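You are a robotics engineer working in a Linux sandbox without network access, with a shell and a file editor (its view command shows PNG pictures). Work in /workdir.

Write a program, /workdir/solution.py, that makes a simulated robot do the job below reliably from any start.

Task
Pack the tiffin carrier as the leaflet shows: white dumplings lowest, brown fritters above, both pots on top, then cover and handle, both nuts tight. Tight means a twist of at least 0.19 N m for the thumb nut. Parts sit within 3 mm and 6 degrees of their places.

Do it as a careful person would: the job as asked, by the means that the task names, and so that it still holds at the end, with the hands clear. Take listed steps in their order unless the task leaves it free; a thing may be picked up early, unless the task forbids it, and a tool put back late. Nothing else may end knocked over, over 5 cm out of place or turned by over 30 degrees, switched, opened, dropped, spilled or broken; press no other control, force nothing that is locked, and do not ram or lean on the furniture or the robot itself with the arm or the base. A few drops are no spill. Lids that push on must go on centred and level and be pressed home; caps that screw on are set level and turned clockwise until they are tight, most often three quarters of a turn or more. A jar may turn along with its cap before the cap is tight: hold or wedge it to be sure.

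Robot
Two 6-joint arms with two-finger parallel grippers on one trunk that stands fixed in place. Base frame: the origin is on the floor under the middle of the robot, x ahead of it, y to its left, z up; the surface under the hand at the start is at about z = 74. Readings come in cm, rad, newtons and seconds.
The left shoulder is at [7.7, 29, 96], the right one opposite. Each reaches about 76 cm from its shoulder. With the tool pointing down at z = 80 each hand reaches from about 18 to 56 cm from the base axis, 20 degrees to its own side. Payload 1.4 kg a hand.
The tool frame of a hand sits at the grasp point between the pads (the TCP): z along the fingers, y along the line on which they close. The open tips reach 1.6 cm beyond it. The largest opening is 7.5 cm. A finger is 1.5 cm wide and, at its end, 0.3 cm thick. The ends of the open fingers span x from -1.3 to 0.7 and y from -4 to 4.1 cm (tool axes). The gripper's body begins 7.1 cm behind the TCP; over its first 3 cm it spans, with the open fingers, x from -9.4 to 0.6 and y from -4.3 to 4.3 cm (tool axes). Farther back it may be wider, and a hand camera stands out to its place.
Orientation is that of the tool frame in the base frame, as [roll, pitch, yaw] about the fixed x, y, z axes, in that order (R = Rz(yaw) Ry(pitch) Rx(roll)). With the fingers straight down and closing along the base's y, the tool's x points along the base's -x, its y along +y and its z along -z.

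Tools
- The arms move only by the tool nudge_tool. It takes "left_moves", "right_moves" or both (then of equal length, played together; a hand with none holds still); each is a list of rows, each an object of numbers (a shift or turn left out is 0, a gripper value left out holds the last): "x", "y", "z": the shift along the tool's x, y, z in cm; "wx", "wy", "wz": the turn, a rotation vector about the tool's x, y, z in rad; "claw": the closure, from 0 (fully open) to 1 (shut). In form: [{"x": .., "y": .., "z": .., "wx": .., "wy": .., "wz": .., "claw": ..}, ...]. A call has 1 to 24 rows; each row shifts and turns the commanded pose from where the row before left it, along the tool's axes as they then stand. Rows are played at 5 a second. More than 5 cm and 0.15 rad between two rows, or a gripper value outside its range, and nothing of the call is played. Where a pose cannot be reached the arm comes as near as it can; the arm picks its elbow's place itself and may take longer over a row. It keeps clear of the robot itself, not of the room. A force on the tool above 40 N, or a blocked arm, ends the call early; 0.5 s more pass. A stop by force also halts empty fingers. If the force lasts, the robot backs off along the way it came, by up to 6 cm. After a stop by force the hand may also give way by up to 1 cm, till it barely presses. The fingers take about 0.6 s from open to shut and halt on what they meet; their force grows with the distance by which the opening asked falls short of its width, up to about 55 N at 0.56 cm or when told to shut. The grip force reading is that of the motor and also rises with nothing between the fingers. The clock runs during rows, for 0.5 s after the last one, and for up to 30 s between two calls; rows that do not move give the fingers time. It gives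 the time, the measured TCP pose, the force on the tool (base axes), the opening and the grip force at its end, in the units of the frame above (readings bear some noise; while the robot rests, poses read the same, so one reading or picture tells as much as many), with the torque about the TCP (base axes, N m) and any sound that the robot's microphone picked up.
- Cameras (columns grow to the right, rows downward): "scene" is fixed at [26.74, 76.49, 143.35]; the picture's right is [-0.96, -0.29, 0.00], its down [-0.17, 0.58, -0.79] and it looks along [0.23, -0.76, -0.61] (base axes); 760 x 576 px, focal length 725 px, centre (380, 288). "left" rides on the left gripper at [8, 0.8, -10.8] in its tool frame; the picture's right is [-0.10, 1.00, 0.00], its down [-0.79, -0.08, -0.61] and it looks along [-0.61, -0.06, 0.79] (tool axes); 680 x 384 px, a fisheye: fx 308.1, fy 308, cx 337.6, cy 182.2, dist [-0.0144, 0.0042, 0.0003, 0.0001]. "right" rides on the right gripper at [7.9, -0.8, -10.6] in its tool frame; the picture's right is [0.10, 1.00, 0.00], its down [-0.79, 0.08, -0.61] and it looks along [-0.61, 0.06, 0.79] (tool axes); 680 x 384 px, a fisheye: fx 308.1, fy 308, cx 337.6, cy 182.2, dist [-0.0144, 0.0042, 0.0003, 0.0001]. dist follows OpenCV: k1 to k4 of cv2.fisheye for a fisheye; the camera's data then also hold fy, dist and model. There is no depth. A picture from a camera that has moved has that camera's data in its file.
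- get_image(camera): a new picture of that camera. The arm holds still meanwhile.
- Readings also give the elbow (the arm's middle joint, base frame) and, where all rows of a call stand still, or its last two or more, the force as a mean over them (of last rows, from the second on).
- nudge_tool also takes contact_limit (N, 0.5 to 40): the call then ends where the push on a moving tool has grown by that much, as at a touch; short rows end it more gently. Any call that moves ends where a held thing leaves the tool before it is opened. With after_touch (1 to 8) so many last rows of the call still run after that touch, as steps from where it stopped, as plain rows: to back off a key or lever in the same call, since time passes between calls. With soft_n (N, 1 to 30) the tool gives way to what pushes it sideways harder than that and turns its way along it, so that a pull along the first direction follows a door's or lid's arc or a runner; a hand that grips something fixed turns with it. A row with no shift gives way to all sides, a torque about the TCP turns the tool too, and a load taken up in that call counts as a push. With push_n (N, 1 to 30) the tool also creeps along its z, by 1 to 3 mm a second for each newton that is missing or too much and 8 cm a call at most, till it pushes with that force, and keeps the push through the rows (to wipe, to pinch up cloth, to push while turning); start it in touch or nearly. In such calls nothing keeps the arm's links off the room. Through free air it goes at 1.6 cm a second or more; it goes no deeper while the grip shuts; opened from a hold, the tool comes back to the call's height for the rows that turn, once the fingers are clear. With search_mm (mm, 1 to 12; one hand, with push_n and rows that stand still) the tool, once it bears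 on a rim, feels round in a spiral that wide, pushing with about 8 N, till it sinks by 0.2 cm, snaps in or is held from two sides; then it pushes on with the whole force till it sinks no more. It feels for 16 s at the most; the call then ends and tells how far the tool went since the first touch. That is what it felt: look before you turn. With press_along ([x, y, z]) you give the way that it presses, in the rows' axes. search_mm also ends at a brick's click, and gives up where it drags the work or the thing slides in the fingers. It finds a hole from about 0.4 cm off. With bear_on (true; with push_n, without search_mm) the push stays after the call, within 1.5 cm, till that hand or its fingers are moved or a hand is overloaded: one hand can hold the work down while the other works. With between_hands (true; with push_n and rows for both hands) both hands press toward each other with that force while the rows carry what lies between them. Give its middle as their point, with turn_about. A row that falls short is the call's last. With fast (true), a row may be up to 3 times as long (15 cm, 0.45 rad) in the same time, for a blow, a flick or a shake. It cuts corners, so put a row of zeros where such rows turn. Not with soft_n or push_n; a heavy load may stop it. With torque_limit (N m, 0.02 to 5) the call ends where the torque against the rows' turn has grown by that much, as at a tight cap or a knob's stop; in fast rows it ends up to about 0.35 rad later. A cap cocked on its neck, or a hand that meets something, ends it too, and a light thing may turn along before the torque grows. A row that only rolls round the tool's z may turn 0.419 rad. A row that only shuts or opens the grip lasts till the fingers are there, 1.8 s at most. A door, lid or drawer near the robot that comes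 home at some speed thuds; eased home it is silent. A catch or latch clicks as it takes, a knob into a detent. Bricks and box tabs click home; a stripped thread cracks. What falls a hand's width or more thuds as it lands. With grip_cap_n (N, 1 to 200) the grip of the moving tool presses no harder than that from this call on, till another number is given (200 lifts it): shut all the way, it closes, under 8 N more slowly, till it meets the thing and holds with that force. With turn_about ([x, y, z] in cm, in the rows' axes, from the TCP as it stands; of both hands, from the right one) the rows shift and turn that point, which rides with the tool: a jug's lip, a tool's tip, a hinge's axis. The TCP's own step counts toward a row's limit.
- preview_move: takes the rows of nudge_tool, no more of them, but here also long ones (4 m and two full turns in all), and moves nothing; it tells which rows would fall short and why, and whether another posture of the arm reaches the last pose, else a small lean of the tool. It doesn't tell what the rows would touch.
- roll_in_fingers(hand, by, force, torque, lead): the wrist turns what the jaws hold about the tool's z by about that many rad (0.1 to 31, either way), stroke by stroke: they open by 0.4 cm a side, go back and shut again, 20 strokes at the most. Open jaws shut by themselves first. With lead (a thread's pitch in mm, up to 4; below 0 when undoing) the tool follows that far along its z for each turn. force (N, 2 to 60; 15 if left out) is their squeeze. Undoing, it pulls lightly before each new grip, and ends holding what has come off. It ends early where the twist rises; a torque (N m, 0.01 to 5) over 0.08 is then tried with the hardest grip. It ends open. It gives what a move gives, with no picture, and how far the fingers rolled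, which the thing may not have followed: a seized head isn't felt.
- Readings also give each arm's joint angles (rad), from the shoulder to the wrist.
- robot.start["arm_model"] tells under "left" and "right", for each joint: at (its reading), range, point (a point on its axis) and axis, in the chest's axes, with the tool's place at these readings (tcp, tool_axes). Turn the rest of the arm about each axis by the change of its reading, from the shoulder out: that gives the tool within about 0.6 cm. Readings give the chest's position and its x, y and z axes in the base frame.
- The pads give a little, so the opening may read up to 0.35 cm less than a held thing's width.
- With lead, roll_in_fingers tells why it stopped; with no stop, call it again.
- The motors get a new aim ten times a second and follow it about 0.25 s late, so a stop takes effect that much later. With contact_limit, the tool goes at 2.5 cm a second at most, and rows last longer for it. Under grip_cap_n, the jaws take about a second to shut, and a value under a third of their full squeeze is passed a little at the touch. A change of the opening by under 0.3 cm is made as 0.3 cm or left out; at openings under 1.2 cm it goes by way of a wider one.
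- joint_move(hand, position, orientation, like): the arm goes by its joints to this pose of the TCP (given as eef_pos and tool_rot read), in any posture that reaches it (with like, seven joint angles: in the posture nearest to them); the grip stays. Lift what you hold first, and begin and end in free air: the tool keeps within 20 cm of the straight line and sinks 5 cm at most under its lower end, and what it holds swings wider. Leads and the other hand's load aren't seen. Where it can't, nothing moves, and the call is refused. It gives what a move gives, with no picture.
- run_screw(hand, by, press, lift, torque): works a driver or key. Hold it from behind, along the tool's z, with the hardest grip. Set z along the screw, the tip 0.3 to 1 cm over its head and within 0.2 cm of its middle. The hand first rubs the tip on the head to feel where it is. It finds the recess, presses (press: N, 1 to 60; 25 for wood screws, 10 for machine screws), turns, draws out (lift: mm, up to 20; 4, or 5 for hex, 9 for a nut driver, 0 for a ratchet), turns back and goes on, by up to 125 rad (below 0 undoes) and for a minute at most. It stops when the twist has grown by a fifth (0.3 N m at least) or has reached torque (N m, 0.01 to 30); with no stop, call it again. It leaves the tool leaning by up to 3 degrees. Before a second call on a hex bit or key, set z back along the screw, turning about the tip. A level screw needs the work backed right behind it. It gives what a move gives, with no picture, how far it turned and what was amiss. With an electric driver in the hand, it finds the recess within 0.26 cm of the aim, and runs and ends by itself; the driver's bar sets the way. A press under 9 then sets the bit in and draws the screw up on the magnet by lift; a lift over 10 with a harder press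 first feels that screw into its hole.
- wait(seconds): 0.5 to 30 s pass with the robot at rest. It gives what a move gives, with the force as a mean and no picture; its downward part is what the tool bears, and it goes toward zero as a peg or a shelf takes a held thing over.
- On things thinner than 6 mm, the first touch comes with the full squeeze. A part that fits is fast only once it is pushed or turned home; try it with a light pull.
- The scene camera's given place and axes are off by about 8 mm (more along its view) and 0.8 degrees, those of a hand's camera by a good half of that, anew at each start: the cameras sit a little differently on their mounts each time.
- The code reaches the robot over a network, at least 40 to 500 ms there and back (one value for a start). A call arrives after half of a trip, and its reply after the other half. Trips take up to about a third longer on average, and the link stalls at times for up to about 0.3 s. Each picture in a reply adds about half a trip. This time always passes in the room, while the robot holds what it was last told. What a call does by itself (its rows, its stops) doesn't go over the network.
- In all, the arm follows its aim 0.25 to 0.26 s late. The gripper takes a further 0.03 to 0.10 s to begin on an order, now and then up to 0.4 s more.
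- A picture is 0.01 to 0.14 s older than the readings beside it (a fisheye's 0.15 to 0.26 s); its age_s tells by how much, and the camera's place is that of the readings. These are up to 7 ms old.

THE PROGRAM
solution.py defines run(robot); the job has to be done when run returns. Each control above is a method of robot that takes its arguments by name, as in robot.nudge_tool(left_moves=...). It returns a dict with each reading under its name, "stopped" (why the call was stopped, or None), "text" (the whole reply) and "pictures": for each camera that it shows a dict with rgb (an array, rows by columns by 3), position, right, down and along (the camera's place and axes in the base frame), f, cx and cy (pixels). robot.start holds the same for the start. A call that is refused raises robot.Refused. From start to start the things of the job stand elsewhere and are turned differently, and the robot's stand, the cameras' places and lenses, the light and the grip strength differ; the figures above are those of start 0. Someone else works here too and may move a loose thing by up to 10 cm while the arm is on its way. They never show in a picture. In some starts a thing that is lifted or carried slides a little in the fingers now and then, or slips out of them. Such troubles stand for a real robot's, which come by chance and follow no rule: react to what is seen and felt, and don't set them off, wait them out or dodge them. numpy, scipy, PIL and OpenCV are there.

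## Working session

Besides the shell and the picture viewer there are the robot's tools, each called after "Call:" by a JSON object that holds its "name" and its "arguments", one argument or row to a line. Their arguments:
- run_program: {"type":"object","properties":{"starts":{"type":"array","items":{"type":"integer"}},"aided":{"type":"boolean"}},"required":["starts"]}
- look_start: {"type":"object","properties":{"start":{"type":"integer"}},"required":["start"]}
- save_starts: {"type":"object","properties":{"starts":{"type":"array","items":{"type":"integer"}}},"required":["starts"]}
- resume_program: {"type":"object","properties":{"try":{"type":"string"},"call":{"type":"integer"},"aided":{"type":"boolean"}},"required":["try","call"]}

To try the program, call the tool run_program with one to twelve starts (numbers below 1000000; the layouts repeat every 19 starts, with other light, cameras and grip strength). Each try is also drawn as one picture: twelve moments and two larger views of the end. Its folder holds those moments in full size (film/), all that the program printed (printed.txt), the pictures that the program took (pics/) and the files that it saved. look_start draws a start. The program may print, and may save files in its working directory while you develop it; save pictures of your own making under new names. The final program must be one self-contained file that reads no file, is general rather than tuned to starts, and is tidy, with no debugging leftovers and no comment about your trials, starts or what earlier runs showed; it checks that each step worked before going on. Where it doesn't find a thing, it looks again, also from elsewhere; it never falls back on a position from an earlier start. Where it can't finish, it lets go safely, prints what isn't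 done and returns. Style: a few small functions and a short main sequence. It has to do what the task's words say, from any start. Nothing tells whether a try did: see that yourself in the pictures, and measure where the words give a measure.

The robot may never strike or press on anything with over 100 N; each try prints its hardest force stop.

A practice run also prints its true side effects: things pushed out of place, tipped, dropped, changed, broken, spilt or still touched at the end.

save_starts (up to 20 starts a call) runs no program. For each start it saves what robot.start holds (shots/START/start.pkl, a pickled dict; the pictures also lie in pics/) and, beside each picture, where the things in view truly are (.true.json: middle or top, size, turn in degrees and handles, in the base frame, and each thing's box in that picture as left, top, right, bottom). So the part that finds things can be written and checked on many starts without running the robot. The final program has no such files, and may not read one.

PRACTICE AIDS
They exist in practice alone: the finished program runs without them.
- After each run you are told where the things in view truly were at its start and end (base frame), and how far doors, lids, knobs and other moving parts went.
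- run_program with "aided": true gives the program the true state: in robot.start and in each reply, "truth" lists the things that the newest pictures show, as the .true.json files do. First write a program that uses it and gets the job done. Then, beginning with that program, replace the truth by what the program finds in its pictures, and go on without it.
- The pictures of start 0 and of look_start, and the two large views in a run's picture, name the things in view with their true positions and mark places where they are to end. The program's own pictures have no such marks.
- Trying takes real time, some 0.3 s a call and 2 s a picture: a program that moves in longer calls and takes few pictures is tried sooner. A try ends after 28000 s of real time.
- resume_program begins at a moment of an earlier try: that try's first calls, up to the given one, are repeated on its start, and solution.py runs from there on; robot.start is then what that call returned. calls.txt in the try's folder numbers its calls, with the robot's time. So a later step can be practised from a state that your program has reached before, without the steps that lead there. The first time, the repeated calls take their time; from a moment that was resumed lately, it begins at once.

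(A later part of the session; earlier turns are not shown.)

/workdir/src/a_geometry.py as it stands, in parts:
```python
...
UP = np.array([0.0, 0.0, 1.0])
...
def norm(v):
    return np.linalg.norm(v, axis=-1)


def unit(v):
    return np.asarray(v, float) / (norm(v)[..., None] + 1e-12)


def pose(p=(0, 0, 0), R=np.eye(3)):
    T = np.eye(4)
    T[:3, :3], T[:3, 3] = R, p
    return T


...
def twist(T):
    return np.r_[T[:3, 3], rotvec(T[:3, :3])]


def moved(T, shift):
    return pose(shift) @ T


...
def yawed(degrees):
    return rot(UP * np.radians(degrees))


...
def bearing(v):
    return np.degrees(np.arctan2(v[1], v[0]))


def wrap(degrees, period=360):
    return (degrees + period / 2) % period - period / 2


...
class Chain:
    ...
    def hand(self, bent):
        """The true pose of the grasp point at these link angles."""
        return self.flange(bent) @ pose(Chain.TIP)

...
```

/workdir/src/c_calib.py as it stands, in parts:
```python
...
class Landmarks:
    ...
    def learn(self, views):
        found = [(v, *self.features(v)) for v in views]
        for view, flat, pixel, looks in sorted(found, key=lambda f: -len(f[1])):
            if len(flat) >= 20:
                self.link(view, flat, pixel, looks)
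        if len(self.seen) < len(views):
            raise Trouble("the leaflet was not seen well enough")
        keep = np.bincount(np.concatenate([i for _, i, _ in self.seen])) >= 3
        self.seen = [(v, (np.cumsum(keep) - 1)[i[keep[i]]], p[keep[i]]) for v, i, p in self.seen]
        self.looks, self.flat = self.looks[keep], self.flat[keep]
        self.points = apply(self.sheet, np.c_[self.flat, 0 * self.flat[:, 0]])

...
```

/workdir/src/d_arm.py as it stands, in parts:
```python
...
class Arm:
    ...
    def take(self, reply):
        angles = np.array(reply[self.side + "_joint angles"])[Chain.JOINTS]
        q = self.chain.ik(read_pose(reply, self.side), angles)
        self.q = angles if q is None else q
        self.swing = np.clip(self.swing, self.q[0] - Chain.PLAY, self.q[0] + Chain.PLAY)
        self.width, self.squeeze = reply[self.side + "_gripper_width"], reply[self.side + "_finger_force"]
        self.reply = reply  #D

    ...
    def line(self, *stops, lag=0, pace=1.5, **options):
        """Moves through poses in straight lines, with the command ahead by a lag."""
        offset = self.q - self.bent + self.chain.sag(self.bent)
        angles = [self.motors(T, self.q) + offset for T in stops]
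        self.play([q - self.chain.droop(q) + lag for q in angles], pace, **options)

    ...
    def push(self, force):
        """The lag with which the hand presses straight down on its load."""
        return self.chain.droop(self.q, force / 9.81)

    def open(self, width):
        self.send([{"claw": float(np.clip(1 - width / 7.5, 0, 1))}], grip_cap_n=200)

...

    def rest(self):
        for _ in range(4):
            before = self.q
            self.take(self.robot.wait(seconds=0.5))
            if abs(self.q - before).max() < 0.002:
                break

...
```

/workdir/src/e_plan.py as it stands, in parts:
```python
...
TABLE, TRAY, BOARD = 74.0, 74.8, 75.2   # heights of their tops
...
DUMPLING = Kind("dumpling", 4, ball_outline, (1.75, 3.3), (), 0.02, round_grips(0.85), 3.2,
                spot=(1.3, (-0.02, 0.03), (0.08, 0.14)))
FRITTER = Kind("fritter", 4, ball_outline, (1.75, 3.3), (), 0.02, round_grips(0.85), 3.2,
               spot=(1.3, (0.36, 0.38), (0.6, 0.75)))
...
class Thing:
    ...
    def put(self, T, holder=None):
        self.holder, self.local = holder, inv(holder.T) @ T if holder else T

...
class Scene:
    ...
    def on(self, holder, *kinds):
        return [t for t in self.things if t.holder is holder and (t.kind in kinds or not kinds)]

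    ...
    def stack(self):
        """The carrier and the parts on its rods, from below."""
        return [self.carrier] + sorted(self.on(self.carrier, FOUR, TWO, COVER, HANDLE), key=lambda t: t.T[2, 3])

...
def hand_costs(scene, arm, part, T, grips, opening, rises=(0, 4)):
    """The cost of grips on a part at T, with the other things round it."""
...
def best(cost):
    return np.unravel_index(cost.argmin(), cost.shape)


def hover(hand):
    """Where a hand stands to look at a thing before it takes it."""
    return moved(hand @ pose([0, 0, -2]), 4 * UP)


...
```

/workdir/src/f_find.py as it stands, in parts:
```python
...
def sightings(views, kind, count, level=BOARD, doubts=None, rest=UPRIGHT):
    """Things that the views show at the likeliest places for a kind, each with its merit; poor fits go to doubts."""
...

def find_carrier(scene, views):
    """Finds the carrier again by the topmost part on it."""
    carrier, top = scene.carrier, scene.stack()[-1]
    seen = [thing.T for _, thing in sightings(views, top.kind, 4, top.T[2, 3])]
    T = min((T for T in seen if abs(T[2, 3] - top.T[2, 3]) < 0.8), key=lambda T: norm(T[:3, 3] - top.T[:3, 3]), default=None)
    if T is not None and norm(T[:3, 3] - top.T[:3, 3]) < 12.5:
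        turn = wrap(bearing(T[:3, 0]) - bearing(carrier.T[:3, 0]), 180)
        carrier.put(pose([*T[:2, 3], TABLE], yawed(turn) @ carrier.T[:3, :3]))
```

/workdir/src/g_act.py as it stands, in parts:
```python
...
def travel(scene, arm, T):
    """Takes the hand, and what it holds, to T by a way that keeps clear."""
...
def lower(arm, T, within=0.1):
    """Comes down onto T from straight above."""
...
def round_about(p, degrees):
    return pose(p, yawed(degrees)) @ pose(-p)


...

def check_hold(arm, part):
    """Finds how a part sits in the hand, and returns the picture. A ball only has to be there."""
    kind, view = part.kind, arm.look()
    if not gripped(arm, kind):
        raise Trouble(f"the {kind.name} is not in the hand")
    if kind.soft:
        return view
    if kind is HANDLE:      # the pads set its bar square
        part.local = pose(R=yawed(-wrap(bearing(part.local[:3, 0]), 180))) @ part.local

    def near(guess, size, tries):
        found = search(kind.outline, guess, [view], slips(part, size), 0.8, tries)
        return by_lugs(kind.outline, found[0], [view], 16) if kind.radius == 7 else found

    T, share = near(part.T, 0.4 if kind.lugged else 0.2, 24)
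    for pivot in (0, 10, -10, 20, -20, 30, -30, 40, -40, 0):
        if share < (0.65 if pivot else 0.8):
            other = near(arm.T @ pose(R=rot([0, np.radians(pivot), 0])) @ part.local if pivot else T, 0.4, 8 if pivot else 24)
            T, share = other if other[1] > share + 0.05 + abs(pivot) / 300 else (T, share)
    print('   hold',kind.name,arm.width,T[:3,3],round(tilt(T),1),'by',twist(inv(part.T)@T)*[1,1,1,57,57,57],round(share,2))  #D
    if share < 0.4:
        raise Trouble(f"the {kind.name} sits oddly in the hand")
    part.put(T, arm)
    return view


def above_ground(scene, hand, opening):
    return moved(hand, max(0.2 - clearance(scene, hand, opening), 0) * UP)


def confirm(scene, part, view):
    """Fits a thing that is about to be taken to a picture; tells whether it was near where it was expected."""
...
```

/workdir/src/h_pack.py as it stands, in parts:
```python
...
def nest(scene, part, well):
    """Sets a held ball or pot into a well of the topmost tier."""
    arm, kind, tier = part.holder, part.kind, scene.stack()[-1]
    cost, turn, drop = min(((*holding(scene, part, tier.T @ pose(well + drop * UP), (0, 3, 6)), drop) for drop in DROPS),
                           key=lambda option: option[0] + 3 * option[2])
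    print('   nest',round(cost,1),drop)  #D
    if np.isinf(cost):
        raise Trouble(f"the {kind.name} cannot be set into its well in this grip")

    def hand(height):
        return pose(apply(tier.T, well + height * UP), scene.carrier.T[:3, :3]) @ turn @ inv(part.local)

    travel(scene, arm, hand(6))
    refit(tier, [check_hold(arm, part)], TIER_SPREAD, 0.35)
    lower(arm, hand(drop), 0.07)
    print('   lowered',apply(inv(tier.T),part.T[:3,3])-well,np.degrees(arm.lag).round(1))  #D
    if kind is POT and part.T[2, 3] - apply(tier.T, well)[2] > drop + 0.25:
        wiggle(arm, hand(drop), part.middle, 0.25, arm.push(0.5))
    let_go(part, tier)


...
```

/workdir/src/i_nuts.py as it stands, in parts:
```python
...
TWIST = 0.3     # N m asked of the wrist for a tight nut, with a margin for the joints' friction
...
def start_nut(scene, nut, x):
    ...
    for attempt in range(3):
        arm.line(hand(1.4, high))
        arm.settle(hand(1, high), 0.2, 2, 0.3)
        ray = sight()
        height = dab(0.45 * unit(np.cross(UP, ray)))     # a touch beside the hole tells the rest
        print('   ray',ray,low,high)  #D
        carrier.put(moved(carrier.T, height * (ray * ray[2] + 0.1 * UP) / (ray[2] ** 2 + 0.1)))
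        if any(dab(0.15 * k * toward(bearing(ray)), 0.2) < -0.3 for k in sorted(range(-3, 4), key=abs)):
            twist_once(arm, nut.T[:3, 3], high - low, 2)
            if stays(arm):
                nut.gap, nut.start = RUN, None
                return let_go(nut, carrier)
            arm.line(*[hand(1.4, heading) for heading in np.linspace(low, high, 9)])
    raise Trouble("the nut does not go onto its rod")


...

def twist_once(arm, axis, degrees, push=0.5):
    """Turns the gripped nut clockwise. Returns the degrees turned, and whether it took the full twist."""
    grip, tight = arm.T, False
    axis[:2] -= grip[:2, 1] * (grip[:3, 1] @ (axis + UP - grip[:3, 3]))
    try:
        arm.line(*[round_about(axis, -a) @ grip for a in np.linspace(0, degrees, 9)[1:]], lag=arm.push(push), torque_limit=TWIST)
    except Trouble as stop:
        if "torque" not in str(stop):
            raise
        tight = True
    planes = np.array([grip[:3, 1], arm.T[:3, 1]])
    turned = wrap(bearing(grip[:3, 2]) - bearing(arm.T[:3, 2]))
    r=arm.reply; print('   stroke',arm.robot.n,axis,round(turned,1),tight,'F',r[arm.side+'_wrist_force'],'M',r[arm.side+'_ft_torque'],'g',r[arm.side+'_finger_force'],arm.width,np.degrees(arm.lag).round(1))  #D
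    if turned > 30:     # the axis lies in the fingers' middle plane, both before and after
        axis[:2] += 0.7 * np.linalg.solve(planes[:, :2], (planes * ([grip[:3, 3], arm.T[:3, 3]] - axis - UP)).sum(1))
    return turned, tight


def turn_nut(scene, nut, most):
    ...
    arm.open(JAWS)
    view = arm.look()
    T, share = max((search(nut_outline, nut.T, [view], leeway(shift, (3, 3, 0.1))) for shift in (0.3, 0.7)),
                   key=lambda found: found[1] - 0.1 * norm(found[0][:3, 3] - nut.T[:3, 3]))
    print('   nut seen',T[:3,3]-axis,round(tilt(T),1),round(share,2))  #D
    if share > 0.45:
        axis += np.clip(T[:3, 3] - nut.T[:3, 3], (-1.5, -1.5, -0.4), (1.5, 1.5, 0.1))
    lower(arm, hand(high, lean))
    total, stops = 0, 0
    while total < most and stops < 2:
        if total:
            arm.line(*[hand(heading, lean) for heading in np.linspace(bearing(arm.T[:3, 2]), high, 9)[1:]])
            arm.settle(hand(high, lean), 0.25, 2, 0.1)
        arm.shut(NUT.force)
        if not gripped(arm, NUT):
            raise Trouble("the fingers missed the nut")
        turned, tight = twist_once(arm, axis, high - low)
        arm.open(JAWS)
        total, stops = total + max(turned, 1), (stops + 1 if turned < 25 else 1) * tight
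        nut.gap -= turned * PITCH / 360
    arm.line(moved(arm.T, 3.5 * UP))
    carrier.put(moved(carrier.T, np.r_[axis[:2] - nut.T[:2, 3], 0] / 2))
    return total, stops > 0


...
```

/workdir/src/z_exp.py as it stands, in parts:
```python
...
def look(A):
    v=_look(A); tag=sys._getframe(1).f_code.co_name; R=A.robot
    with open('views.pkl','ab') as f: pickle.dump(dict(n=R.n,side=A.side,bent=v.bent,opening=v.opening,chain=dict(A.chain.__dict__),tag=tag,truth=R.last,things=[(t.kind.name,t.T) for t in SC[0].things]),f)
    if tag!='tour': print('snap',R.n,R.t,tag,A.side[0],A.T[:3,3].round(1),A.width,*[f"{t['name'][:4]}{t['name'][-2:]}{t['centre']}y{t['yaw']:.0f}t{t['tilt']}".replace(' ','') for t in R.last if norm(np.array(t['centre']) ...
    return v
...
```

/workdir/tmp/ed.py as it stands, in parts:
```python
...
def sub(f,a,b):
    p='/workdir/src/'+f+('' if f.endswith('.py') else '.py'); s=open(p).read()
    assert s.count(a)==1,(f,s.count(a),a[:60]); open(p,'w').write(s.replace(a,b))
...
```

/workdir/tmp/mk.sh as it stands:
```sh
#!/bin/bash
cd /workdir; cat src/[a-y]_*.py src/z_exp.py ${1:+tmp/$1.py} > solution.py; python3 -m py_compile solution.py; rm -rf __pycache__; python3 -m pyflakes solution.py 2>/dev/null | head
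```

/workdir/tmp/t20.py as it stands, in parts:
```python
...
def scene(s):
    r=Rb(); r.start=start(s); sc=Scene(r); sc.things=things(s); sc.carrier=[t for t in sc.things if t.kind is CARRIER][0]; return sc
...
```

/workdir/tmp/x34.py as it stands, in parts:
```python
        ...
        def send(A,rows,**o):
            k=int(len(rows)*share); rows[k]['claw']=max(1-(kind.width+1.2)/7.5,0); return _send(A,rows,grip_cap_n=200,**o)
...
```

```bash
cd /workdir; cat tmp/ed.py; cat > tmp/e1.py <<'E'
import sys; sys.path.insert(0,'tmp')
from ed import *
sub('c_calib','''        if len(self.seen) < len(views):
''','''        if len({view for view, _, _ in self.seen}) < 0.6 * len(views):
''')
s=open('src/f_find.py').read(); i=s.index('def find_carrier')
open('src/f_find.py','w').write(s[:i]+'''def find_carrier(scene, views):
    """Finds the carrier again by the highest part on it that can be made out."""
    carrier = scene.carrier
    for part in scene.stack()[::-1][:3]:
        seen = [thing.T for _, thing in sightings(views, part.kind, 4, part.T[2, 3])]
        T = min((T for T in seen if abs(T[2, 3] - part.T[2, 3]) < 0.8), key=lambda T: norm((T - part.T)[:3, 3]), default=None)
        if T is not None and norm((T - part.T)[:3, 3]) < 12.5:
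            turn = wrap(bearing(T[:3, 0]) - bearing(carrier.T[:3, 0]), 180)
            return carrier.put(pose([*T[:2, 3], TABLE], yawed(turn) @ carrier.T[:3, :3]))
''')
sub('i_nuts','''def twist_once(arm, axis, degrees, push=0.5):
    """Turns the gripped nut clockwise. Returns the degrees turned, and whether it took the full twist."""
''','''def twist_once(arm, axis, home, degrees, push=0.5):
    """Turns the gripped nut clockwise, and draws it back if the strokes have dragged it far from its home.
    Returns the degrees turned, and whether it took the full twist."""
''')
sub('i_nuts','''    try:
        arm.line(*[round_about(axis, -a) @ grip for a in np.linspace(0, degrees, 9)[1:]], lag=arm.push(push), torque_limit=TWIST)
''','''    back = unit(home - axis) * np.clip(norm(home - axis) - 0.3, 0, 0.6)
    try:
        arm.line(*[moved(round_about(axis, -s * degrees) @ grip, s * back) for s in np.linspace(0, 1, 9)[1:]],
                 lag=arm.push(push), torque_limit=TWIST)
''')
sub('i_nuts','twist_once(arm, nut.T[:3, 3], high - low, 2)','twist_once(arm, nut.T[:3, 3], nut.T[:3, 3], high - low, 2)')
sub('i_nuts','''    total, stops = 0, 0
''','''    total, stops, home = 0, 0, axis.copy()
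''')
sub('i_nuts','twist_once(arm, axis, high - low)','twist_once(arm, axis, home, high - low)')
E
python3 tmp/e1.py; grep -n "^def unit" -A4 src/a_geometry.py; grep -n "class Thing" -A32 src/e_plan.py
cat > tmp/x35.py <<'E'
LAST=1
def probe(scene):
    R=scene.right.robot; dice=np.random.default_rng(int(1000*scene.carrier.T[0,3])); t0=R.t
    def claw(arm,w,cap=200):
        t=R.t; r=R.nudge_tool(**{arm.side+'_moves':[{'claw':1-w/7.5}]},grip_cap_n=cap); arm.take(r)
        if r['stopped']: arm.aimed=arm.q
        return arm.width,arm.squeeze,int(bool(r['stopped']))
    def mv(arm,T):
        try: arm.line(T,lag=arm.lag); s=0
        except Trouble: s=1
        return arm.width,arm.squeeze,s
    parts=scene.on(None,DUMPLING)+scene.on(None,FRITTER)
    for i,part in enumerate(parts):
        kind=part.kind
        if R.t-t0>420: break
        try:
            cost={a:hand_costs(scene,a,part,part.T,kind.grips,5) for a in scene.arms}; arm=min(cost,key=lambda a:cost[a].min())
            if cost[arm].min()>4: continue
            grip=kind.grips[best(cost[arm])]
            travel(scene,arm,hover(part.T@grip)); claw(arm,5)
            confirm(scene,part,arm.look()); T=above_ground(scene,part.T@grip,5); lower(arm,T)
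            for k in range(8):
                d=float(dice.choice([0.0,0.06,0.12])); claw(arm,4.19)
                a=claw(arm,2.82,1); b=claw(arm,a[0]-d,1)
                c=mv(arm,moved(T,0.8*UP)); e=mv(arm,moved(T,-0.1*UP)); f=mv(arm,T@pose([0,0.15*(-1)**k,0]))
                print('REP',i,arm.side,d,a,b,c,e,f)
                if arm.width<2.95: print('DENT'); break
            claw(arm,5); arm.line(moved(arm.T,5*UP))
        except Trouble as e: print('skip',e); claw(arm,5); arm.line(moved(arm.T,5*UP))
PROBE=probe
E
bash tmp/mk.sh x35
```

```text
import sys
def sub(f,a,b):
    p='/workdir/src/'+f+('' if f.endswith('.py') else '.py'); s=open(p).read()
    assert s.count(a)==1,(f,s.count(a),a[:60]); open(p,'w').write(s.replace(a,b))
def func(f,name,new,indent=''):
    """replace a whole function"""
    p='/workdir/src/'+f+('' if f.endswith('.py') else '.py'); L=open(p).read().split('\n')
    i=[k for k,l in enumerate(L) if l.startswith(indent+'def '+name+'(')]; assert len(i)==1,(f,name,i); i=i[0]; j=i+1
    while j<len(L) and (not L[j].strip() or L[j].startswith(indent+' ')): j+=1
    while not L[j-1].strip(): j-=1
    if not new.strip():
        while j<len(L) and not L[j].strip(): j+=1
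        L[i:j]=[]
    else: L[i:j]=new.strip('\n').split('\n')
    open(p,'w').write('\n'.join(L))
31:def unit(v):
32-    return np.asarray(v, float) / (norm(v)[..., None] + 1e-12)
33-
34-
35-def pose(p=(0, 0, 0), R=np.eye(3)):
88:class Thing:
89-    """A thing of the job. It lies loose, or it rides on a holder: an arm, the carrier or a tier."""
90-
91-    def __init__(self, kind, T):
92-        self.kind = kind
93-        self.put(T)
94-
95-    def put(self, T, holder=None):
96-        self.holder, self.local = holder, inv(holder.T) @ T if holder else T
97-
98-    @property
99-    def T(self):
100-        return self.holder.T @ self.local if self.holder else self.local
101-
102-    @property
103-    def middle(self):
104-        return apply(self.T, self.kind.height / 2 * UP)
105-
106-    @property
107-    def fallen(self):
108-        """Whether it is the handle, and far from upright."""
109-        return self.kind is HANDLE and tilt(self.T) > 20
110-
111-    @property
112-    def cloud(self):
113-        return apply(self.T, self.kind.cloud)
114-
115-
116-class Scene:
117-    """The two arms and the things of the job."""
118-
119-    def __init__(self, robot):
120-        self.arms = self.left, self.right = Arm(robot, "left"), Arm(robot, "right")
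```

Call:
{"name": "run_program", "arguments": {
  "starts": [79,84],
  "aided": true
}}

```text
start 79: the program ran to its end; ended at 705 s after 551 calls; force stops 0; side effects: none; picture: runs/067_start79/film.png
truly, at the start (base frame, cm): tiffin carrier middle [51.1, -13.9, 82.5], turned -92.0 degrees; four-well tier middle [53.1, 23.3, 77.5], turned -50.0 degrees; rice dumpling middle [31.9, 1.3, 75.7], turned 169.0 degrees; rice dumpling middle [31.8, -11.2, 76.4], turned -104.0 degrees; rice dumpling middle [33.7, -17.8, 76.4], turned -90.0 degrees; rice dumpling middle [32.1, -26.4, 76.4], turned 148.0 degrees; four-well tier middle [28.1, 27.8, 77.5], turned -147.0 degrees; unniyappam fritter middle [26.0, -3.1, 76.4], turned -63.0 degrees; unniyappam fritter middle [24.3, -11.1, 76.4], turned -54.0 degrees; unniyappam fritter middle [25.2, -20.4, 76.4], turned -144.0 degrees; unniyappam fritter middle [24.8, -30.5, 75.6], turned -20.0 degrees; two-well tier middle [47.3, -51.6, 77.5], turned -92.0 degrees; chutney pot middle [35.0, 12.2, 77.0], turned -73.0 degrees; chutney pot middle [38.9, 4.1, 77.0], turned 168.0 degrees; carrier cover middle [30.9, -50.9, 76.4], turned -92.0 degrees; carrying handle middle [44.7, -36.2, 78.0], turned -2.0 degrees
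truly, at the end (base frame, cm): tiffin carrier middle [51.1, -13.9, 82.5], turned -92.0 degrees; four-well tier middle [53.1, 23.3, 77.5], turned -50.0 degrees; rice dumpling middle [32.0, 1.1, 75.7], turned 169.0 degrees; rice dumpling middle [31.8, -11.1, 76.4], turned -103.0 degrees; rice dumpling middle [34.2, -17.9, 76.4], turned -91.0 degrees; rice dumpling middle [32.2, -26.2, 76.4], turned 146.0 degrees; four-well tier middle [28.1, 27.8, 77.5], turned -147.0 degrees; unniyappam fritter middle [26.2, -2.8, 76.4], turned -67.0 degrees; unniyappam fritter middle [24.4, -11.4, 76.4], turned -54.0 degrees; unniyappam fritter middle [25.2, -20.4, 76.4], turned -144.0 degrees; unniyappam fritter middle [24.7, -29.1, 75.7], turned -71.0 degrees; two-well tier middle [47.3, -51.6, 77.5], turned -92.0 degrees; chutney pot middle [35.0, 12.2, 77.0], turned -73.0 degrees; chutney pot middle [38.9, 4.1, 77.0], turned 168.0 degrees; carrier cover middle [30.9, -50.9, 76.4], turned -92.0 degrees; carrying handle middle [44.7, -36.2, 78.0], turned -2.0 degrees
0 troubles; The carrier is packed.

start 84: the program ran to its end; ended at 677 s after 602 calls; force stops 0; side effects: none; picture: runs/067_start84/film.png
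truly, at the start (base frame, cm): tiffin carrier middle [66.6, -10.8, 82.5], turned -87.0 degrees; four-well tier middle [73.8, 24.1, 77.4], turned 68.0 degrees; rice dumpling middle [52.4, -2.2, 76.4], turned -159.0 degrees; rice dumpling middle [53.1, -11.9, 76.4], turned -88.0 degrees; rice dumpling middle [53.4, -18.3, 76.4], turned -88.0 degrees; rice dumpling middle [53.7, -24.7, 76.4], turned -88.0 degrees; four-well tier middle [45.6, 29.9, 77.5], turned -101.0 degrees; unniyappam fritter middle [46.4, -5.7, 76.4], turned -88.0 degrees; unniyappam fritter middle [46.7, -12.1, 76.4], turned -88.0 degrees; unniyappam fritter middle [44.3, -20.1, 76.4], turned -173.0 degrees; unniyappam fritter middle [46.0, -27.7, 76.4], turned -134.0 degrees; two-well tier middle [71.1, -55.0, 77.5], turned 22.0 degrees; chutney pot middle [72.3, 7.5, 77.0], turned 80.0 degrees; chutney pot middle [52.4, 13.6, 77.0], turned 37.0 degrees; carrier cover middle [50.4, -52.3, 76.4], turned -86.0 degrees; carrying handle middle [50.9, -37.9, 78.0], turned -178.0 degrees
truly, at the end (base frame, cm): tiffin carrier middle [66.6, -10.8, 82.5], turned -87.0 degrees; four-well tier middle [73.8, 24.1, 77.4], turned 68.0 degrees; rice dumpling middle [53.1, -0.7, 75.7], turned -161.0 degrees; rice dumpling middle [53.2, -11.9, 76.4], turned -86.0 degrees; rice dumpling middle [53.4, -18.4, 76.4], turned -87.0 degrees; rice dumpling middle [53.8, -24.7, 76.4], turned -89.0 degrees; four-well tier middle [45.6, 29.9, 77.5], turned -101.0 degrees; unniyappam fritter middle [46.8, -5.6, 76.4], turned -90.0 degrees; unniyappam fritter middle [46.9, -12.3, 76.4], turned -88.0 degrees; unniyappam fritter middle [44.6, -20.1, 76.4], turned -173.0 degrees; unniyappam fritter middle [45.5,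 -27.7, 76.4], turned -136.0 degrees; two-well tier middle [71.1, -55.0, 77.5], turned 22.0 degrees; chutney pot middle [72.3, 7.5, 77.0], turned 80.0 degrees; chutney pot middle [52.4, 13.6, 77.0], turned 37.0 degrees; carrier cover middle [50.4, -52.3, 76.4], turned -86.0 degrees; carrying handle middle [50.9, -37.9, 78.0], turned -178.0 degrees
0 troubles; The carrier is packed.
```

```bash
cd /workdir; grep -h "REP\|DENT\|skip\|Trouble\|====" runs/067_start*/out.txt | tr -d '(),'
```

```text
==== step 1 done call 108 t 190.7 cpu 49 wall 142
REP 0 right 0.0 3.19 4.4 0 3.15 1.8 0 3.15 1.9 0 3.15 1.8 0 3.15 2.2 0
REP 0 right 0.12 3.19 7.1 0 3.08 2.6 0 3.08 2.5 0 3.08 2.3 0 3.12 1.9 0
REP 0 right 0.06 3.19 4.5 0 3.15 2.0 0 3.15 2.1 0 3.15 1.8 0 3.15 2.1 0
REP 0 right 0.0 3.34 0.8 0 3.34 1.2 0 3.34 0.3 1 3.34 0.6 0 3.34 1.0 0
REP 0 right 0.12 3.27 9.3 0 3.12 1.9 0 3.12 2.2 0 3.12 2.7 0 3.12 2.3 0
REP 0 right 0.0 3.31 1.0 0 3.31 0.7 0 3.31 0.4 0 3.31 1.2 0 3.31 0.9 0
REP 0 right 0.0 3.27 1.4 0 3.27 1.7 0 3.27 1.2 0 3.27 1.3 0 3.27 2.0 0
REP 0 right 0.0 3.27 1.3 0 3.27 1.3 0 3.27 0.9 0 3.27 1.1 0 3.27 1.6 0
REP 1 right 0.0 3.15 2.8 0 3.12 1.4 0 3.12 1.9 0 3.12 1.5 0 3.12 2.2 0
REP 1 right 0.06 3.23 1.4 0 3.23 1.4 0 3.23 1.9 0 3.23 1.0 0 3.23 1.2 0
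REP 1 right 0.06 3.23 8.8 0 3.08 2.4 0 3.08 2.4 0 3.08 2.5 0 3.08 2.3 0
REP 1 right 0.06 3.23 1.5 0 3.23 1.2 0 3.23 1.4 0 3.23 1.6 0 3.23 0.9 0
REP 1 right 0.12 3.27 1.5 0 3.27 1.4 0 3.27 1.3 0 3.27 0.9 0 3.27 1.6 0
REP 1 right 0.12 3.19 7.1 0 3.12 2.3 0 3.12 2.4 0 3.12 2.4 0 3.12 3.0 0
REP 1 right 0.06 3.27 1.4 0 3.23 1.6 0 3.23 1.2 0 3.23 1.1 0 3.23 1.7 0
REP 1 right 0.12 3.27 0.8 0 3.27 1.1 0 3.27 1.3 0 3.27 1.2 0 3.27 1.0 0
REP 2 right 0.12 3.31 1.1 0 3.27 1.2 0 3.27 0.8 0 3.27 0.6 0 3.27 1.1 0
REP 2 right 0.0 3.31 0.9 0 3.31 0.7 0 3.31 1.3 0 3.31 0.9 0 3.31 0.6 0
REP 2 right 0.0 3.23 1.3 0 3.23 1.3 0 3.23 0.9 0 3.23 1.3 0 3.23 1.0 0
REP 2 right 0.0 3.23 1.2 0 3.23 1.1 0 3.23 0.9 0 3.23 1.5 0 3.23 1.0 0
REP 2 right 0.12 3.15 3.7 0 3.08 2.5 0 3.08 2.0 0 3.08 1.7 0 3.08 2.1 0
REP 2 right 0.06 3.23 1.0 0 3.23 1.6 0 3.23 1.3 0 3.23 1.0 0 3.23 1.6 0
REP 2 right 0.0 3.23 1.2 0 3.23 1.1 0 3.23 1.7 0 3.23 1.3 0 3.23 1.2 0
REP 2 right 0.0 3.27 0.8 0 3.27 1.3 0 3.27 1.4 0 3.27 1.0 0 3.27 1.0 0
REP 3 left 0.12 3.27 7.2 0 3.15 2.2 0 3.15 2.0 0 3.15 1.8 0 3.15 2.0 0
REP 3 left 0.0 3.46 1.0 0 3.31 1.8 0 3.31 0.7 0 3.31 0.6 0 3.31 1.2 0
REP 3 left 0.0 3.31 8.7 0 3.15 1.6 0 3.15 2.1 0 3.15 2.0 0 3.15 2.1 0
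REP 3 left 0.0 3.46 1.0 0 3.46 0.7 0 3.42 0.4 0 3.42 0.1 0 3.42 0.9 0
REP 3 left 0.06 3.34 1.5 0 3.34 0.6 0 3.34 0.9 0 3.34 1.3 0 3.34 1.0 0
REP 3 left 0.0 3.46 0.3 0 3.46 0.8 0 3.46 0.7 0 3.46 0.1 0 3.46 0.1 0
REP 3 left 0.0 2.93 10.2 0 2.74 6.6 0 2.81 4.7 0 2.81 5.2 0 2.81 5.0 0
DENT
REP 4 left 0.06 3.27 1.3 0 3.27 1.5 0 3.27 0.7 0 3.27 1.1 0 3.27 1.1 0
REP 4 left 0.06 3.27 8.5 0 3.12 2.8 0 3.12 2.3 0 3.12 1.5 0 3.12 2.5 0
REP 4 left 0.12 3.27 1.2 0 3.27 1.3 0 3.27 1.4 0 3.27 1.5 0 3.27 0.8 0
REP 4 left 0.0 3.23 8.5 0 3.12 2.6 0 3.12 2.1 0 3.12 2.5 0 3.12 2.7 0
REP 4 left 0.06 3.31 1.1 0 3.31 1.0 0 3.31 1.3 0 3.31 0.9 0 3.31 0.9 0
REP 4 left 0.0 3.23 0.8 0 3.27 1.5 0 3.27 1.6 0 3.27 1.5 0 3.23 0.5 0
REP 4 left 0.0 3.27 1.4 0 3.27 1.0 0 3.27 0.6 0 3.27 0.7 0 3.27 1.4 0
REP 4 left 0.0 2.81 0.5 1 2.85 0.9 0 2.85 1.1 0 2.85 0.8 0 2.85 0.9 0
DENT
REP 5 left 0.12 3.27 0.6 0 3.27 1.3 0 3.27 1.2 0 3.27 1.5 0 3.27 0.6 0
REP 5 left 0.0 3.27 0.9 0 3.27 1.2 0 3.27 0.9 0 3.27 0.4 0 3.27 1.4 0
REP 5 left 0.12 3.31 1.2 0 3.31 1.4 0 3.31 0.4 0 3.31 0.5 0 3.31 1.7 0
REP 5 left 0.12 3.23 1.1 0 3.23 1.4 0 3.23 1.4 0 3.23 1.5 0 3.23 0.9 0
REP 5 left 0.0 3.27 1.1 0 3.27 0.9 0 3.27 1.1 0 3.27 1.1 0 3.27 1.5 0
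REP 5 left 0.0 3.15 3.9 0 3.12 1.7 0 3.12 2.0 0 3.12 1.7 0 3.12 2.0 0
REP 5 left 0.06 3.23 1.3 0 3.23 1.3 0 3.23 1.4 0 3.23 1.4 0 3.23 1.1 0
REP 5 left 0.06 3.27 0.5 0 3.27 1.5 0 3.27 1.1 0 3.27 1.0 0 3.27 0.7 0
REP 6 right 0.12 3.27 9.2 0 3.12 2.1 0 3.12 2.5 0 3.12 2.2 0 3.12 2.4 0
REP 6 right 0.12 3.34 0.8 0 3.34 0.4 0 3.34 1.0 0 3.34 0.7 0 3.34 0.9 0
REP 6 right 0.12 3.27 1.7 0 3.27 1.2 0 3.27 1.0 0 3.27 1.1 0 3.27 1.5 0
REP 6 right 0.12 3.27 1.5 0 3.27 1.3 0 3.27 1.5 0 3.27 0.6 0 3.27 1.2 0
REP 6 right 0.0 3.31 10.5 0 3.15 2.0 0 3.15 1.9 0 3.15 2.2 0 3.15 1.7 0
REP 6 right 0.0 3.23 8.5 0 3.12 1.9 0 3.12 2.5 0 3.12 1.6 0 3.12 2.1 0
REP 6 right 0.06 3.27 1.8 0 3.23 1.5 0 3.27 1.1 0 3.23 0.8 0 3.23 1.4 0
REP 6 right 0.06 3.27 1.4 0 3.27 1.2 0 3.27 1.4 0 3.27 1.3 0 3.27 1.4 0
==== step 2 done call 539 t 686.7 cpu 53 wall 519
==== step 1 done call 109 t 178.9 cpu 45 wall 134
REP 0 right 0.06 3.31 0.4 0 3.31 1.4 0 3.31 0.6 0 3.31 0.8 0 3.31 1.0 0
REP 0 right 0.12 3.24 0.9 0 3.24 1.3 0 3.24 1.8 0 3.24 0.9 0 3.24 2.0 0
REP 0 right 0.12 3.28 0.8 0 3.28 1.3 0 3.28 1.4 0 3.28 0.9 0 3.28 0.5 0
REP 0 right 0.0 3.2 1.3 0 3.2 1.5 0 3.2 1.0 0 3.2 1.3 0 3.2 1.2 0
REP 0 right 0.0 3.24 1.3 0 3.24 1.2 0 3.24 1.0 0 3.24 0.7 0 3.24 1.4 0
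REP 0 right 0.0 3.35 0.6 0 3.35 0.5 0 3.35 0.9 0 3.35 0.8 0 3.35 0.4 0
REP 0 right 0.0 2.92 4.5 0 2.92 4.7 0 2.92 4.5 0 2.92 4.3 0 2.92 4.5 0
DENT
REP 1 right 0.06 3.24 1.0 0 3.24 1.4 0 3.24 1.8 0 3.24 1.7 0 3.24 1.3 0
REP 1 right 0.12 3.28 1.4 0 3.28 1.9 0 3.28 1.3 0 3.28 1.0 0 3.28 1.2 0
REP 1 right 0.0 3.24 7.9 0 3.13 2.4 0 3.13 2.2 0 3.13 2.5 0 3.13 2.0 0
REP 1 right 0.0 3.35 0.8 0 3.35 0.9 0 3.35 0.7 0 3.31 0.9 0 3.35 0.6 0
REP 1 right 0.06 3.35 0.2 0 3.35 0.3 0 3.35 0.3 0 3.35 0.8 0 3.35 1.0 0
REP 1 right 0.06 3.17 4.1 0 3.1 2.5 0 3.1 2.6 0 3.1 2.0 0 3.1 2.5 0
REP 1 right 0.0 3.35 0.7 0 3.38 0.0 0 3.38 0.0 0 3.38 0.6 0 3.38 1.0 0
REP 1 right 0.0 2.95 7.5 0 2.88 3.0 0 2.84 2.3 0 2.84 2.3 0 2.84 2.7 0
DENT
REP 2 right 0.12 3.28 1.0 0 3.28 1.2 0 3.28 1.6 0 3.28 1.0 0 3.28 0.7 0
REP 2 right 0.12 3.2 1.4 0 3.2 1.3 0 3.2 1.2 0 3.2 0.9 0 3.2 1.9 0
REP 2 right 0.12 3.31 0.5 0 3.31 0.4 0 3.31 0.8 0 3.35 1.1 0 3.31 0.2 0
REP 2 right 0.12 3.35 0.5 0 3.35 1.0 0 3.35 0.6 0 3.35 0.1 0 3.35 0.2 0
REP 2 right 0.12 3.28 1.4 0 3.28 1.0 0 3.28 1.1 0 3.28 0.7 0 3.28 0.3 0
REP 2 right 0.12 3.2 2.2 0 3.2 1.3 0 3.2 1.3 0 3.2 1.4 0 3.2 2.1 0
REP 2 right 0.12 3.31 1.1 0 3.31 1.0 0 3.31 0.9 0 3.31 1.0 0 3.31 1.0 0
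REP 2 right 0.0 3.24 1.3 0 3.24 1.5 0 3.24 0.7 0 3.24 1.2 0 3.24 1.1 0
REP 3 right 0.0 3.13 3.6 0 3.1 1.6 0 3.1 2.4 0 3.1 2.3 0 3.1 1.8 0
REP 3 right 0.12 3.2 1.1 0 3.2 1.0 0 3.2 1.3 0 3.2 0.9 0 3.2 1.4 0
REP 3 right 0.12 3.24 1.4 0 3.24 1.7 0 3.24 1.4 0 3.24 1.3 0 3.24 1.2 0
REP 3 right 0.12 3.28 0.3 0 3.28 1.3 0 3.28 0.6 0 3.28 0.9 0 3.28 0.9 0
REP 3 right 0.06 3.2 1.6 0 3.2 0.7 0 3.2 1.9 0 3.2 1.2 0 3.2 1.2 0
REP 3 right 0.06 3.31 0.8 0 3.31 1.0 0 3.31 0.6 0 3.31 0.6 0 3.31 1.2 0
REP 3 right 0.06 3.1 14.9 0 2.88 4.5 0 2.88 4.4 0 2.88 4.5 0 2.88 4.0 0
DENT
REP 4 right 0.0 3.2 0.9 0 3.2 1.4 0 3.2 1.1 0 3.2 1.3 0 3.2 1.8 0
REP 4 right 0.0 3.24 1.4 0 3.24 1.5 0 3.24 0.8 0 3.24 1.0 0 3.24 0.7 0
REP 4 right 0.0 3.24 0.8 0 3.24 1.4 0 3.24 0.9 0 3.24 0.9 0 3.24 1.4 0
REP 4 right 0.06 3.28 0.8 0 3.28 0.7 0 3.28 1.1 0 3.28 0.4 0 3.28 1.1 0
REP 4 right 0.0 3.28 1.1 0 3.28 1.0 0 3.28 1.0 0 3.28 0.8 0 3.28 1.2 0
REP 4 right 0.0 3.24 0.8 0 3.24 1.8 0 3.24 1.3 0 3.24 1.2 0 3.24 1.4 0
REP 4 right 0.0 3.24 1.2 0 3.24 1.9 0 3.24 1.0 0 3.24 1.0 0 3.24 1.5 0
REP 4 right 0.12 3.24 7.2 0 3.1 2.3 0 3.1 3.0 0 3.1 2.0 0 3.1 2.4 0
REP 5 right 0.12 3.24 1.7 0 3.24 0.7 0 3.24 1.1 0 3.24 1.5 0 3.24 1.0 0
REP 5 right 0.12 3.24 1.4 0 3.24 0.7 0 3.24 1.2 0 3.24 0.7 0 3.24 0.8 0
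REP 5 right 0.06 3.17 1.3 0 3.17 1.2 0 3.17 1.0 0 3.17 1.5 0 3.17 0.6 0
REP 5 right 0.12 3.28 1.4 0 3.17 1.3 1 3.17 1.5 0 3.17 1.0 0 3.17 1.2 0
REP 5 right 0.0 3.28 0.9 0 3.28 0.6 0 3.28 0.7 0 3.28 1.4 0 3.28 0.7 0
REP 5 right 0.0 3.2 1.1 0 3.2 0.9 0 3.2 0.9 0 3.2 0.9 0 3.2 1.0 0
REP 5 right 0.0 3.02 1.3 0 3.02 1.3 0 3.02 1.0 0 3.02 1.6 0 3.02 1.4 0
REP 5 right 0.0 3.1 1.6 0 3.06 1.8 0 3.06 1.4 0 3.06 1.0 0 3.06 1.4 0
REP 6 right 0.06 3.28 0.4 0 3.31 1.1 0 3.31 0.6 0 3.31 0.6 0 3.31 1.1 0
REP 6 right 0.06 3.2 4.4 0 3.13 2.2 0 3.13 2.1 0 3.13 2.4 0 3.13 1.5 0
REP 6 right 0.06 3.28 1.6 0 3.28 1.1 0 3.28 1.9 0 3.28 1.5 0 3.28 1.2 0
REP 6 right 0.0 3.17 4.0 0 3.13 2.0 0 3.13 2.0 0 3.13 2.5 0 3.13 2.6 0
REP 6 right 0.12 3.28 1.1 0 3.24 1.2 0 3.24 1.1 0 3.24 1.5 0 3.28 2.1 0
REP 6 right 0.12 3.28 8.8 0 3.1 2.3 0 3.1 2.1 0 3.1 2.2 0 3.1 2.4 0
REP 6 right 0.06 3.24 2.5 0 3.24 1.5 0 3.24 0.9 0 3.24 1.1 0 3.24 1.4 0
REP 6 right 0.12 3.28 0.8 0 3.28 1.8 0 3.28 0.5 0 3.28 1.1 0 3.28 1.2 0
REP 7 right 0.06 3.28 1.3 0 3.28 1.3 0 3.28 0.6 0 3.28 0.7 0 3.28 0.9 0
REP 7 right 0.12 3.31 1.4 0 3.31 1.5 0 3.31 0.7 0 3.31 0.6 0 3.31 0.7 0
REP 7 right 0.0 3.24 1.4 0 3.24 1.6 0 3.24 1.5 0 3.24 0.9 0 3.24 1.2 0
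REP 7 right 0.0 3.02 4.3 0 3.02 2.6 0 3.02 2.7 0 3.02 3.1 0 3.02 2.1 0
REP 7 right 0.06 3.31 0.3 0 3.31 0.8 0 3.31 1.2 0 3.31 0.7 0 3.35 1.3 0
REP 7 right 0.0 3.28 1.1 0 3.28 1.0 0 3.28 0.9 0 3.28 1.6 0 3.28 1.1 0
REP 7 right 0.0 3.28 10.3 0 3.1 2.2 0 3.1 2.6 0 3.1 2.4 0 3.1 2.0 0
REP 7 right 0.06 3.24 1.0 0 3.24 1.0 0 3.24 1.1 0 3.24 1.3 0 3.24 1.1 0
==== step 2 done call 590 t 661.1 cpu 49 wall 511
```

```bash
cd /workdir; cat > tmp/e2.py <<'E'
import sys; sys.path.insert(0,'tmp')
from ed import *
sub('d_arm','''    def rest(self):
''','''    def steady(self):
        """Keeps the lightest grip at its width; else the fingers close by another step when its load is taken off."""
        self.send([{"claw": 1 - (self.width - 0.04) / 7.5}], grip_cap_n=1)

    def rest(self):
''')
sub('h_pack','''    lower(arm, hand(drop), 0.07)
''','''    if kind.soft:
        arm.steady()
    try:
        lower(arm, hand(drop), 0.07)
    except Trouble:     # if it is all but there, it is best left there
        if norm(arm.T[:3, 3] - hand(drop)[:3, 3]) > 0.5:
            raise
''')
sub('g_act','''    check_hold(arm, part)
    lower(arm, above_ground(scene, moved(T @ turn''','''    check_hold(arm, part)
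    if part.kind.soft:
        arm.steady()
    lower(arm, above_ground(scene, moved(T @ turn''')
E
python3 tmp/e2.py; cat tmp/t92.py; python3 tmp/t92.py 066; cat tmp/final.sh; grep -h "  fill" runs/066_start{76,87,91}/out.txt
```

```text
import sys,pickle,glob,numpy as np
from numpy.linalg import norm
def recs(run):
    f=open(run+'/views.pkl','rb'); R=[]
    while True:
        try: R.append(pickle.load(f))
        except EOFError: return R
W4=np.array([(x,y) for x in(-2.47,2.47) for y in(-2.47,2.47)]); W2=np.array([(-3.35,0),(3.35,0)])
for run in sorted(glob.glob(f'runs/{sys.argv[1]}_start*')):
    last={}
    for d in recs(run):
        tr=d['truth']
        for t in tr:
            if 'tier' in t['name'] and 'board' not in t['name'] and t['tilt']<3:
                c=np.array(t['centre'])
                ins=[b for b in tr if b['name'][:4] in('rice','unni','chut') and norm(np.array(b['centre'][:2])-c[:2])<7 and abs(b['centre'][2]-c[2])<2]
                W=W2 if 'two' in t['name'] else W4
                if len(ins)==len(W):
                    a=np.radians(t['yaw']); R=np.array([[np.cos(a),-np.sin(a)],[np.sin(a),np.cos(a)]])
                    last[ins[0]['name'][:4]]=(d['n'],[round(norm(W-(np.array(b['centre'][:2])-c[:2])@R,axis=1).min(),2) for b in ins],max(b['tilt'] for b in ins) if len(W)==2 else '',[round(b['centre'][2]-c[2],1) for b in ins])
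    print(run[-7:],*[f'{k} {v[0]} {[float(x) for x in v[1]]} {v[2]}' for k,v in last.items()])
start76 rice 2073 [0.19, 0.32, 0.3, 0.22]  unni 2073 [0.2, 0.27, 0.27, 0.49]  chut 2073 [0.2, 0.12] 2
start78 rice 1475 [0.04, 0.08, 0.18, 0.18]  unni 1475 [0.13, 0.15, 0.03, 0.11]  chut 1475 [0.17, 0.07] 0
start79 rice 1970 [0.16, 0.19, 0.14, 0.17]  unni 1970 [0.04, 0.06, 0.04, 0.06]  chut 1970 [0.09, 0.06] 0
start82 rice 1658 [0.09, 0.06, 0.13, 0.05]  unni 949 [0.01, 0.15, 0.1, 0.29]  chut 1658 [0.04, 0.12] 0
start84
start85 rice 707 [0.09, 0.16, 0.09, 0.06]  unni 1512 [0.26, 0.14, 0.16, 0.11]  chut 1512 [0.11, 0.09] 0
start86 rice 1561 [0.07, 0.21, 0.07, 0.07]  unni 1561 [0.09, 0.05, 0.13, 0.09]  chut 1561 [0.09, 0.13] 0
start87 rice 1823 [0.13, 0.15, 0.21, 0.15]  unni 1025 [0.07, 0.3, 0.23, 0.45]  chut 1823 [0.05, 0.11] 0
start89 rice 1488 [0.06, 0.19, 0.06, 0.13]  unni 1488 [0.06, 0.17, 0.24, 0.13]  chut 1488 [0.05, 0.1] 0
start91 rice 1699 [0.36, 0.09, 0.1, 0.1]  unni 1699 [0.2, 0.2, 0.22, 0.01]  chut 1699 [0.05, 0.17] 0
start92 rice 1638 [0.12, 0.02, 0.16, 0.08]  unni 1638 [0.02, 0.24, 0.21, 0.13]  chut 1638 [0.14, 0.09] 0
start93 rice 469 [0.22, 0.06, 0.05, 0.1]  unni 1461 [0.11, 0.24, 0.11, 0.26]  chut 1461 [0.14, 0.09] 0
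#!/bin/bash
cd /workdir; cat src/[a-y]_*.py | grep -v '#D$' > solution.py; python3 -m py_compile solution.py; rm -rf __pycache__; python3 -m pyflakes solution.py 2>/dev/null | head; wc -l solution.py
  fill [] 0
  fill [np.float64(0.85)] 0
  fill [np.float64(0.78)] 1
  fill [np.float64(0.77), np.float64(0.61)] 2
  fill [np.float64(0.56), np.float64(0.85), np.float64(0.63)] 3
  fill [np.float64(0.22), np.float64(0.61), np.float64(0.67), np.float64(0.8)] 4
  fill [] 0
  fill [np.float64(0.76)] 1
  fill [np.float64(0.72), np.float64(0.78)] 1
  fill [np.float64(0.74), np.float64(0.76)] 2
  fill [np.float64(0.75), np.float64(0.93), np.float64(0.8)] 1
  fill [np.float64(0.94), np.float64(0.79), np.float64(0.75)] 2
  fill [np.float64(0.41), np.float64(0.75), np.float64(0.7)] 3
  fill [np.float64(0.77), np.float64(0.2), np.float64(0.42), np.float64(0.8)] 4
  fill [] 0
  fill [np.float64(0.26)] 1
  fill [np.float64(0.22), np.float64(0.29)] 2
  fill [] 0
  fill [np.float64(0.82)] 1
  fill [np.float64(0.83), np.float64(0.73)] 2
  fill [np.float64(0.49), np.float64(0.87), np.float64(0.77)] 2
  fill [np.float64(0.45), np.float64(0.81), np.float64(0.42)] 3
  fill [np.float64(0.59), np.float64(0.42), np.float64(0.45), np.float64(0.82)] 4
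  fill [] 0
  fill [np.float64(1.5)] 1
  fill [np.float64(0.53), np.float64(1.49)] 2
  fill [np.float64(1.44), np.float64(0.8), np.float64(1.34)] 2
  fill [np.float64(1.45), np.float64(0.6), np.float64(1.11)] 2
  fill [np.float64(0.61), np.float64(1.44), np.float64(0.73)] 3
  fill [np.float64(0.67), np.float64(1.58), np.float64(0.7), np.float64(0.26)] 4
  fill [] 0
  fill [np.float64(0.3)] 1
  fill [np.float64(0.27), np.float64(0.28)] 2
  fill [] 0
  fill [np.float64(0.52)] 1
  fill [np.float64(0.74), np.float64(0.38)] 2
  fill [np.float64(0.8), np.float64(0.41), np.float64(0.67)] 2
  fill [np.float64(0.12), np.float64(1.12), np.float64(0.91)] 1
  fill [np.float64(0.19), np.float64(0.19), np.float64(1.11)] 2
  fill [np.float64(0.16), np.float64(0.4), np.float64(0.22)] 3
  fill [np.float64(0.19), np.float64(0.72), np.float64(0.45), np.float64(0.31)] 4
  fill [] 0
  fill [np.float64(0.91)] 0
  fill [np.float64(0.41)] 1
  fill [np.float64(0.51), np.float64(0.25)] 2
  fill [np.float64(0.63), np.float64(0.44), np.float64(0.6)] 3
  fill [np.float64(0.58), np.float64(0.62), np.float64(0.47), np.float64(0.55)] 4
  fill [] 0
  fill [np.float64(0.62)] 1
  fill [np.float64(0.64), np.float64(0.18)] 2
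```

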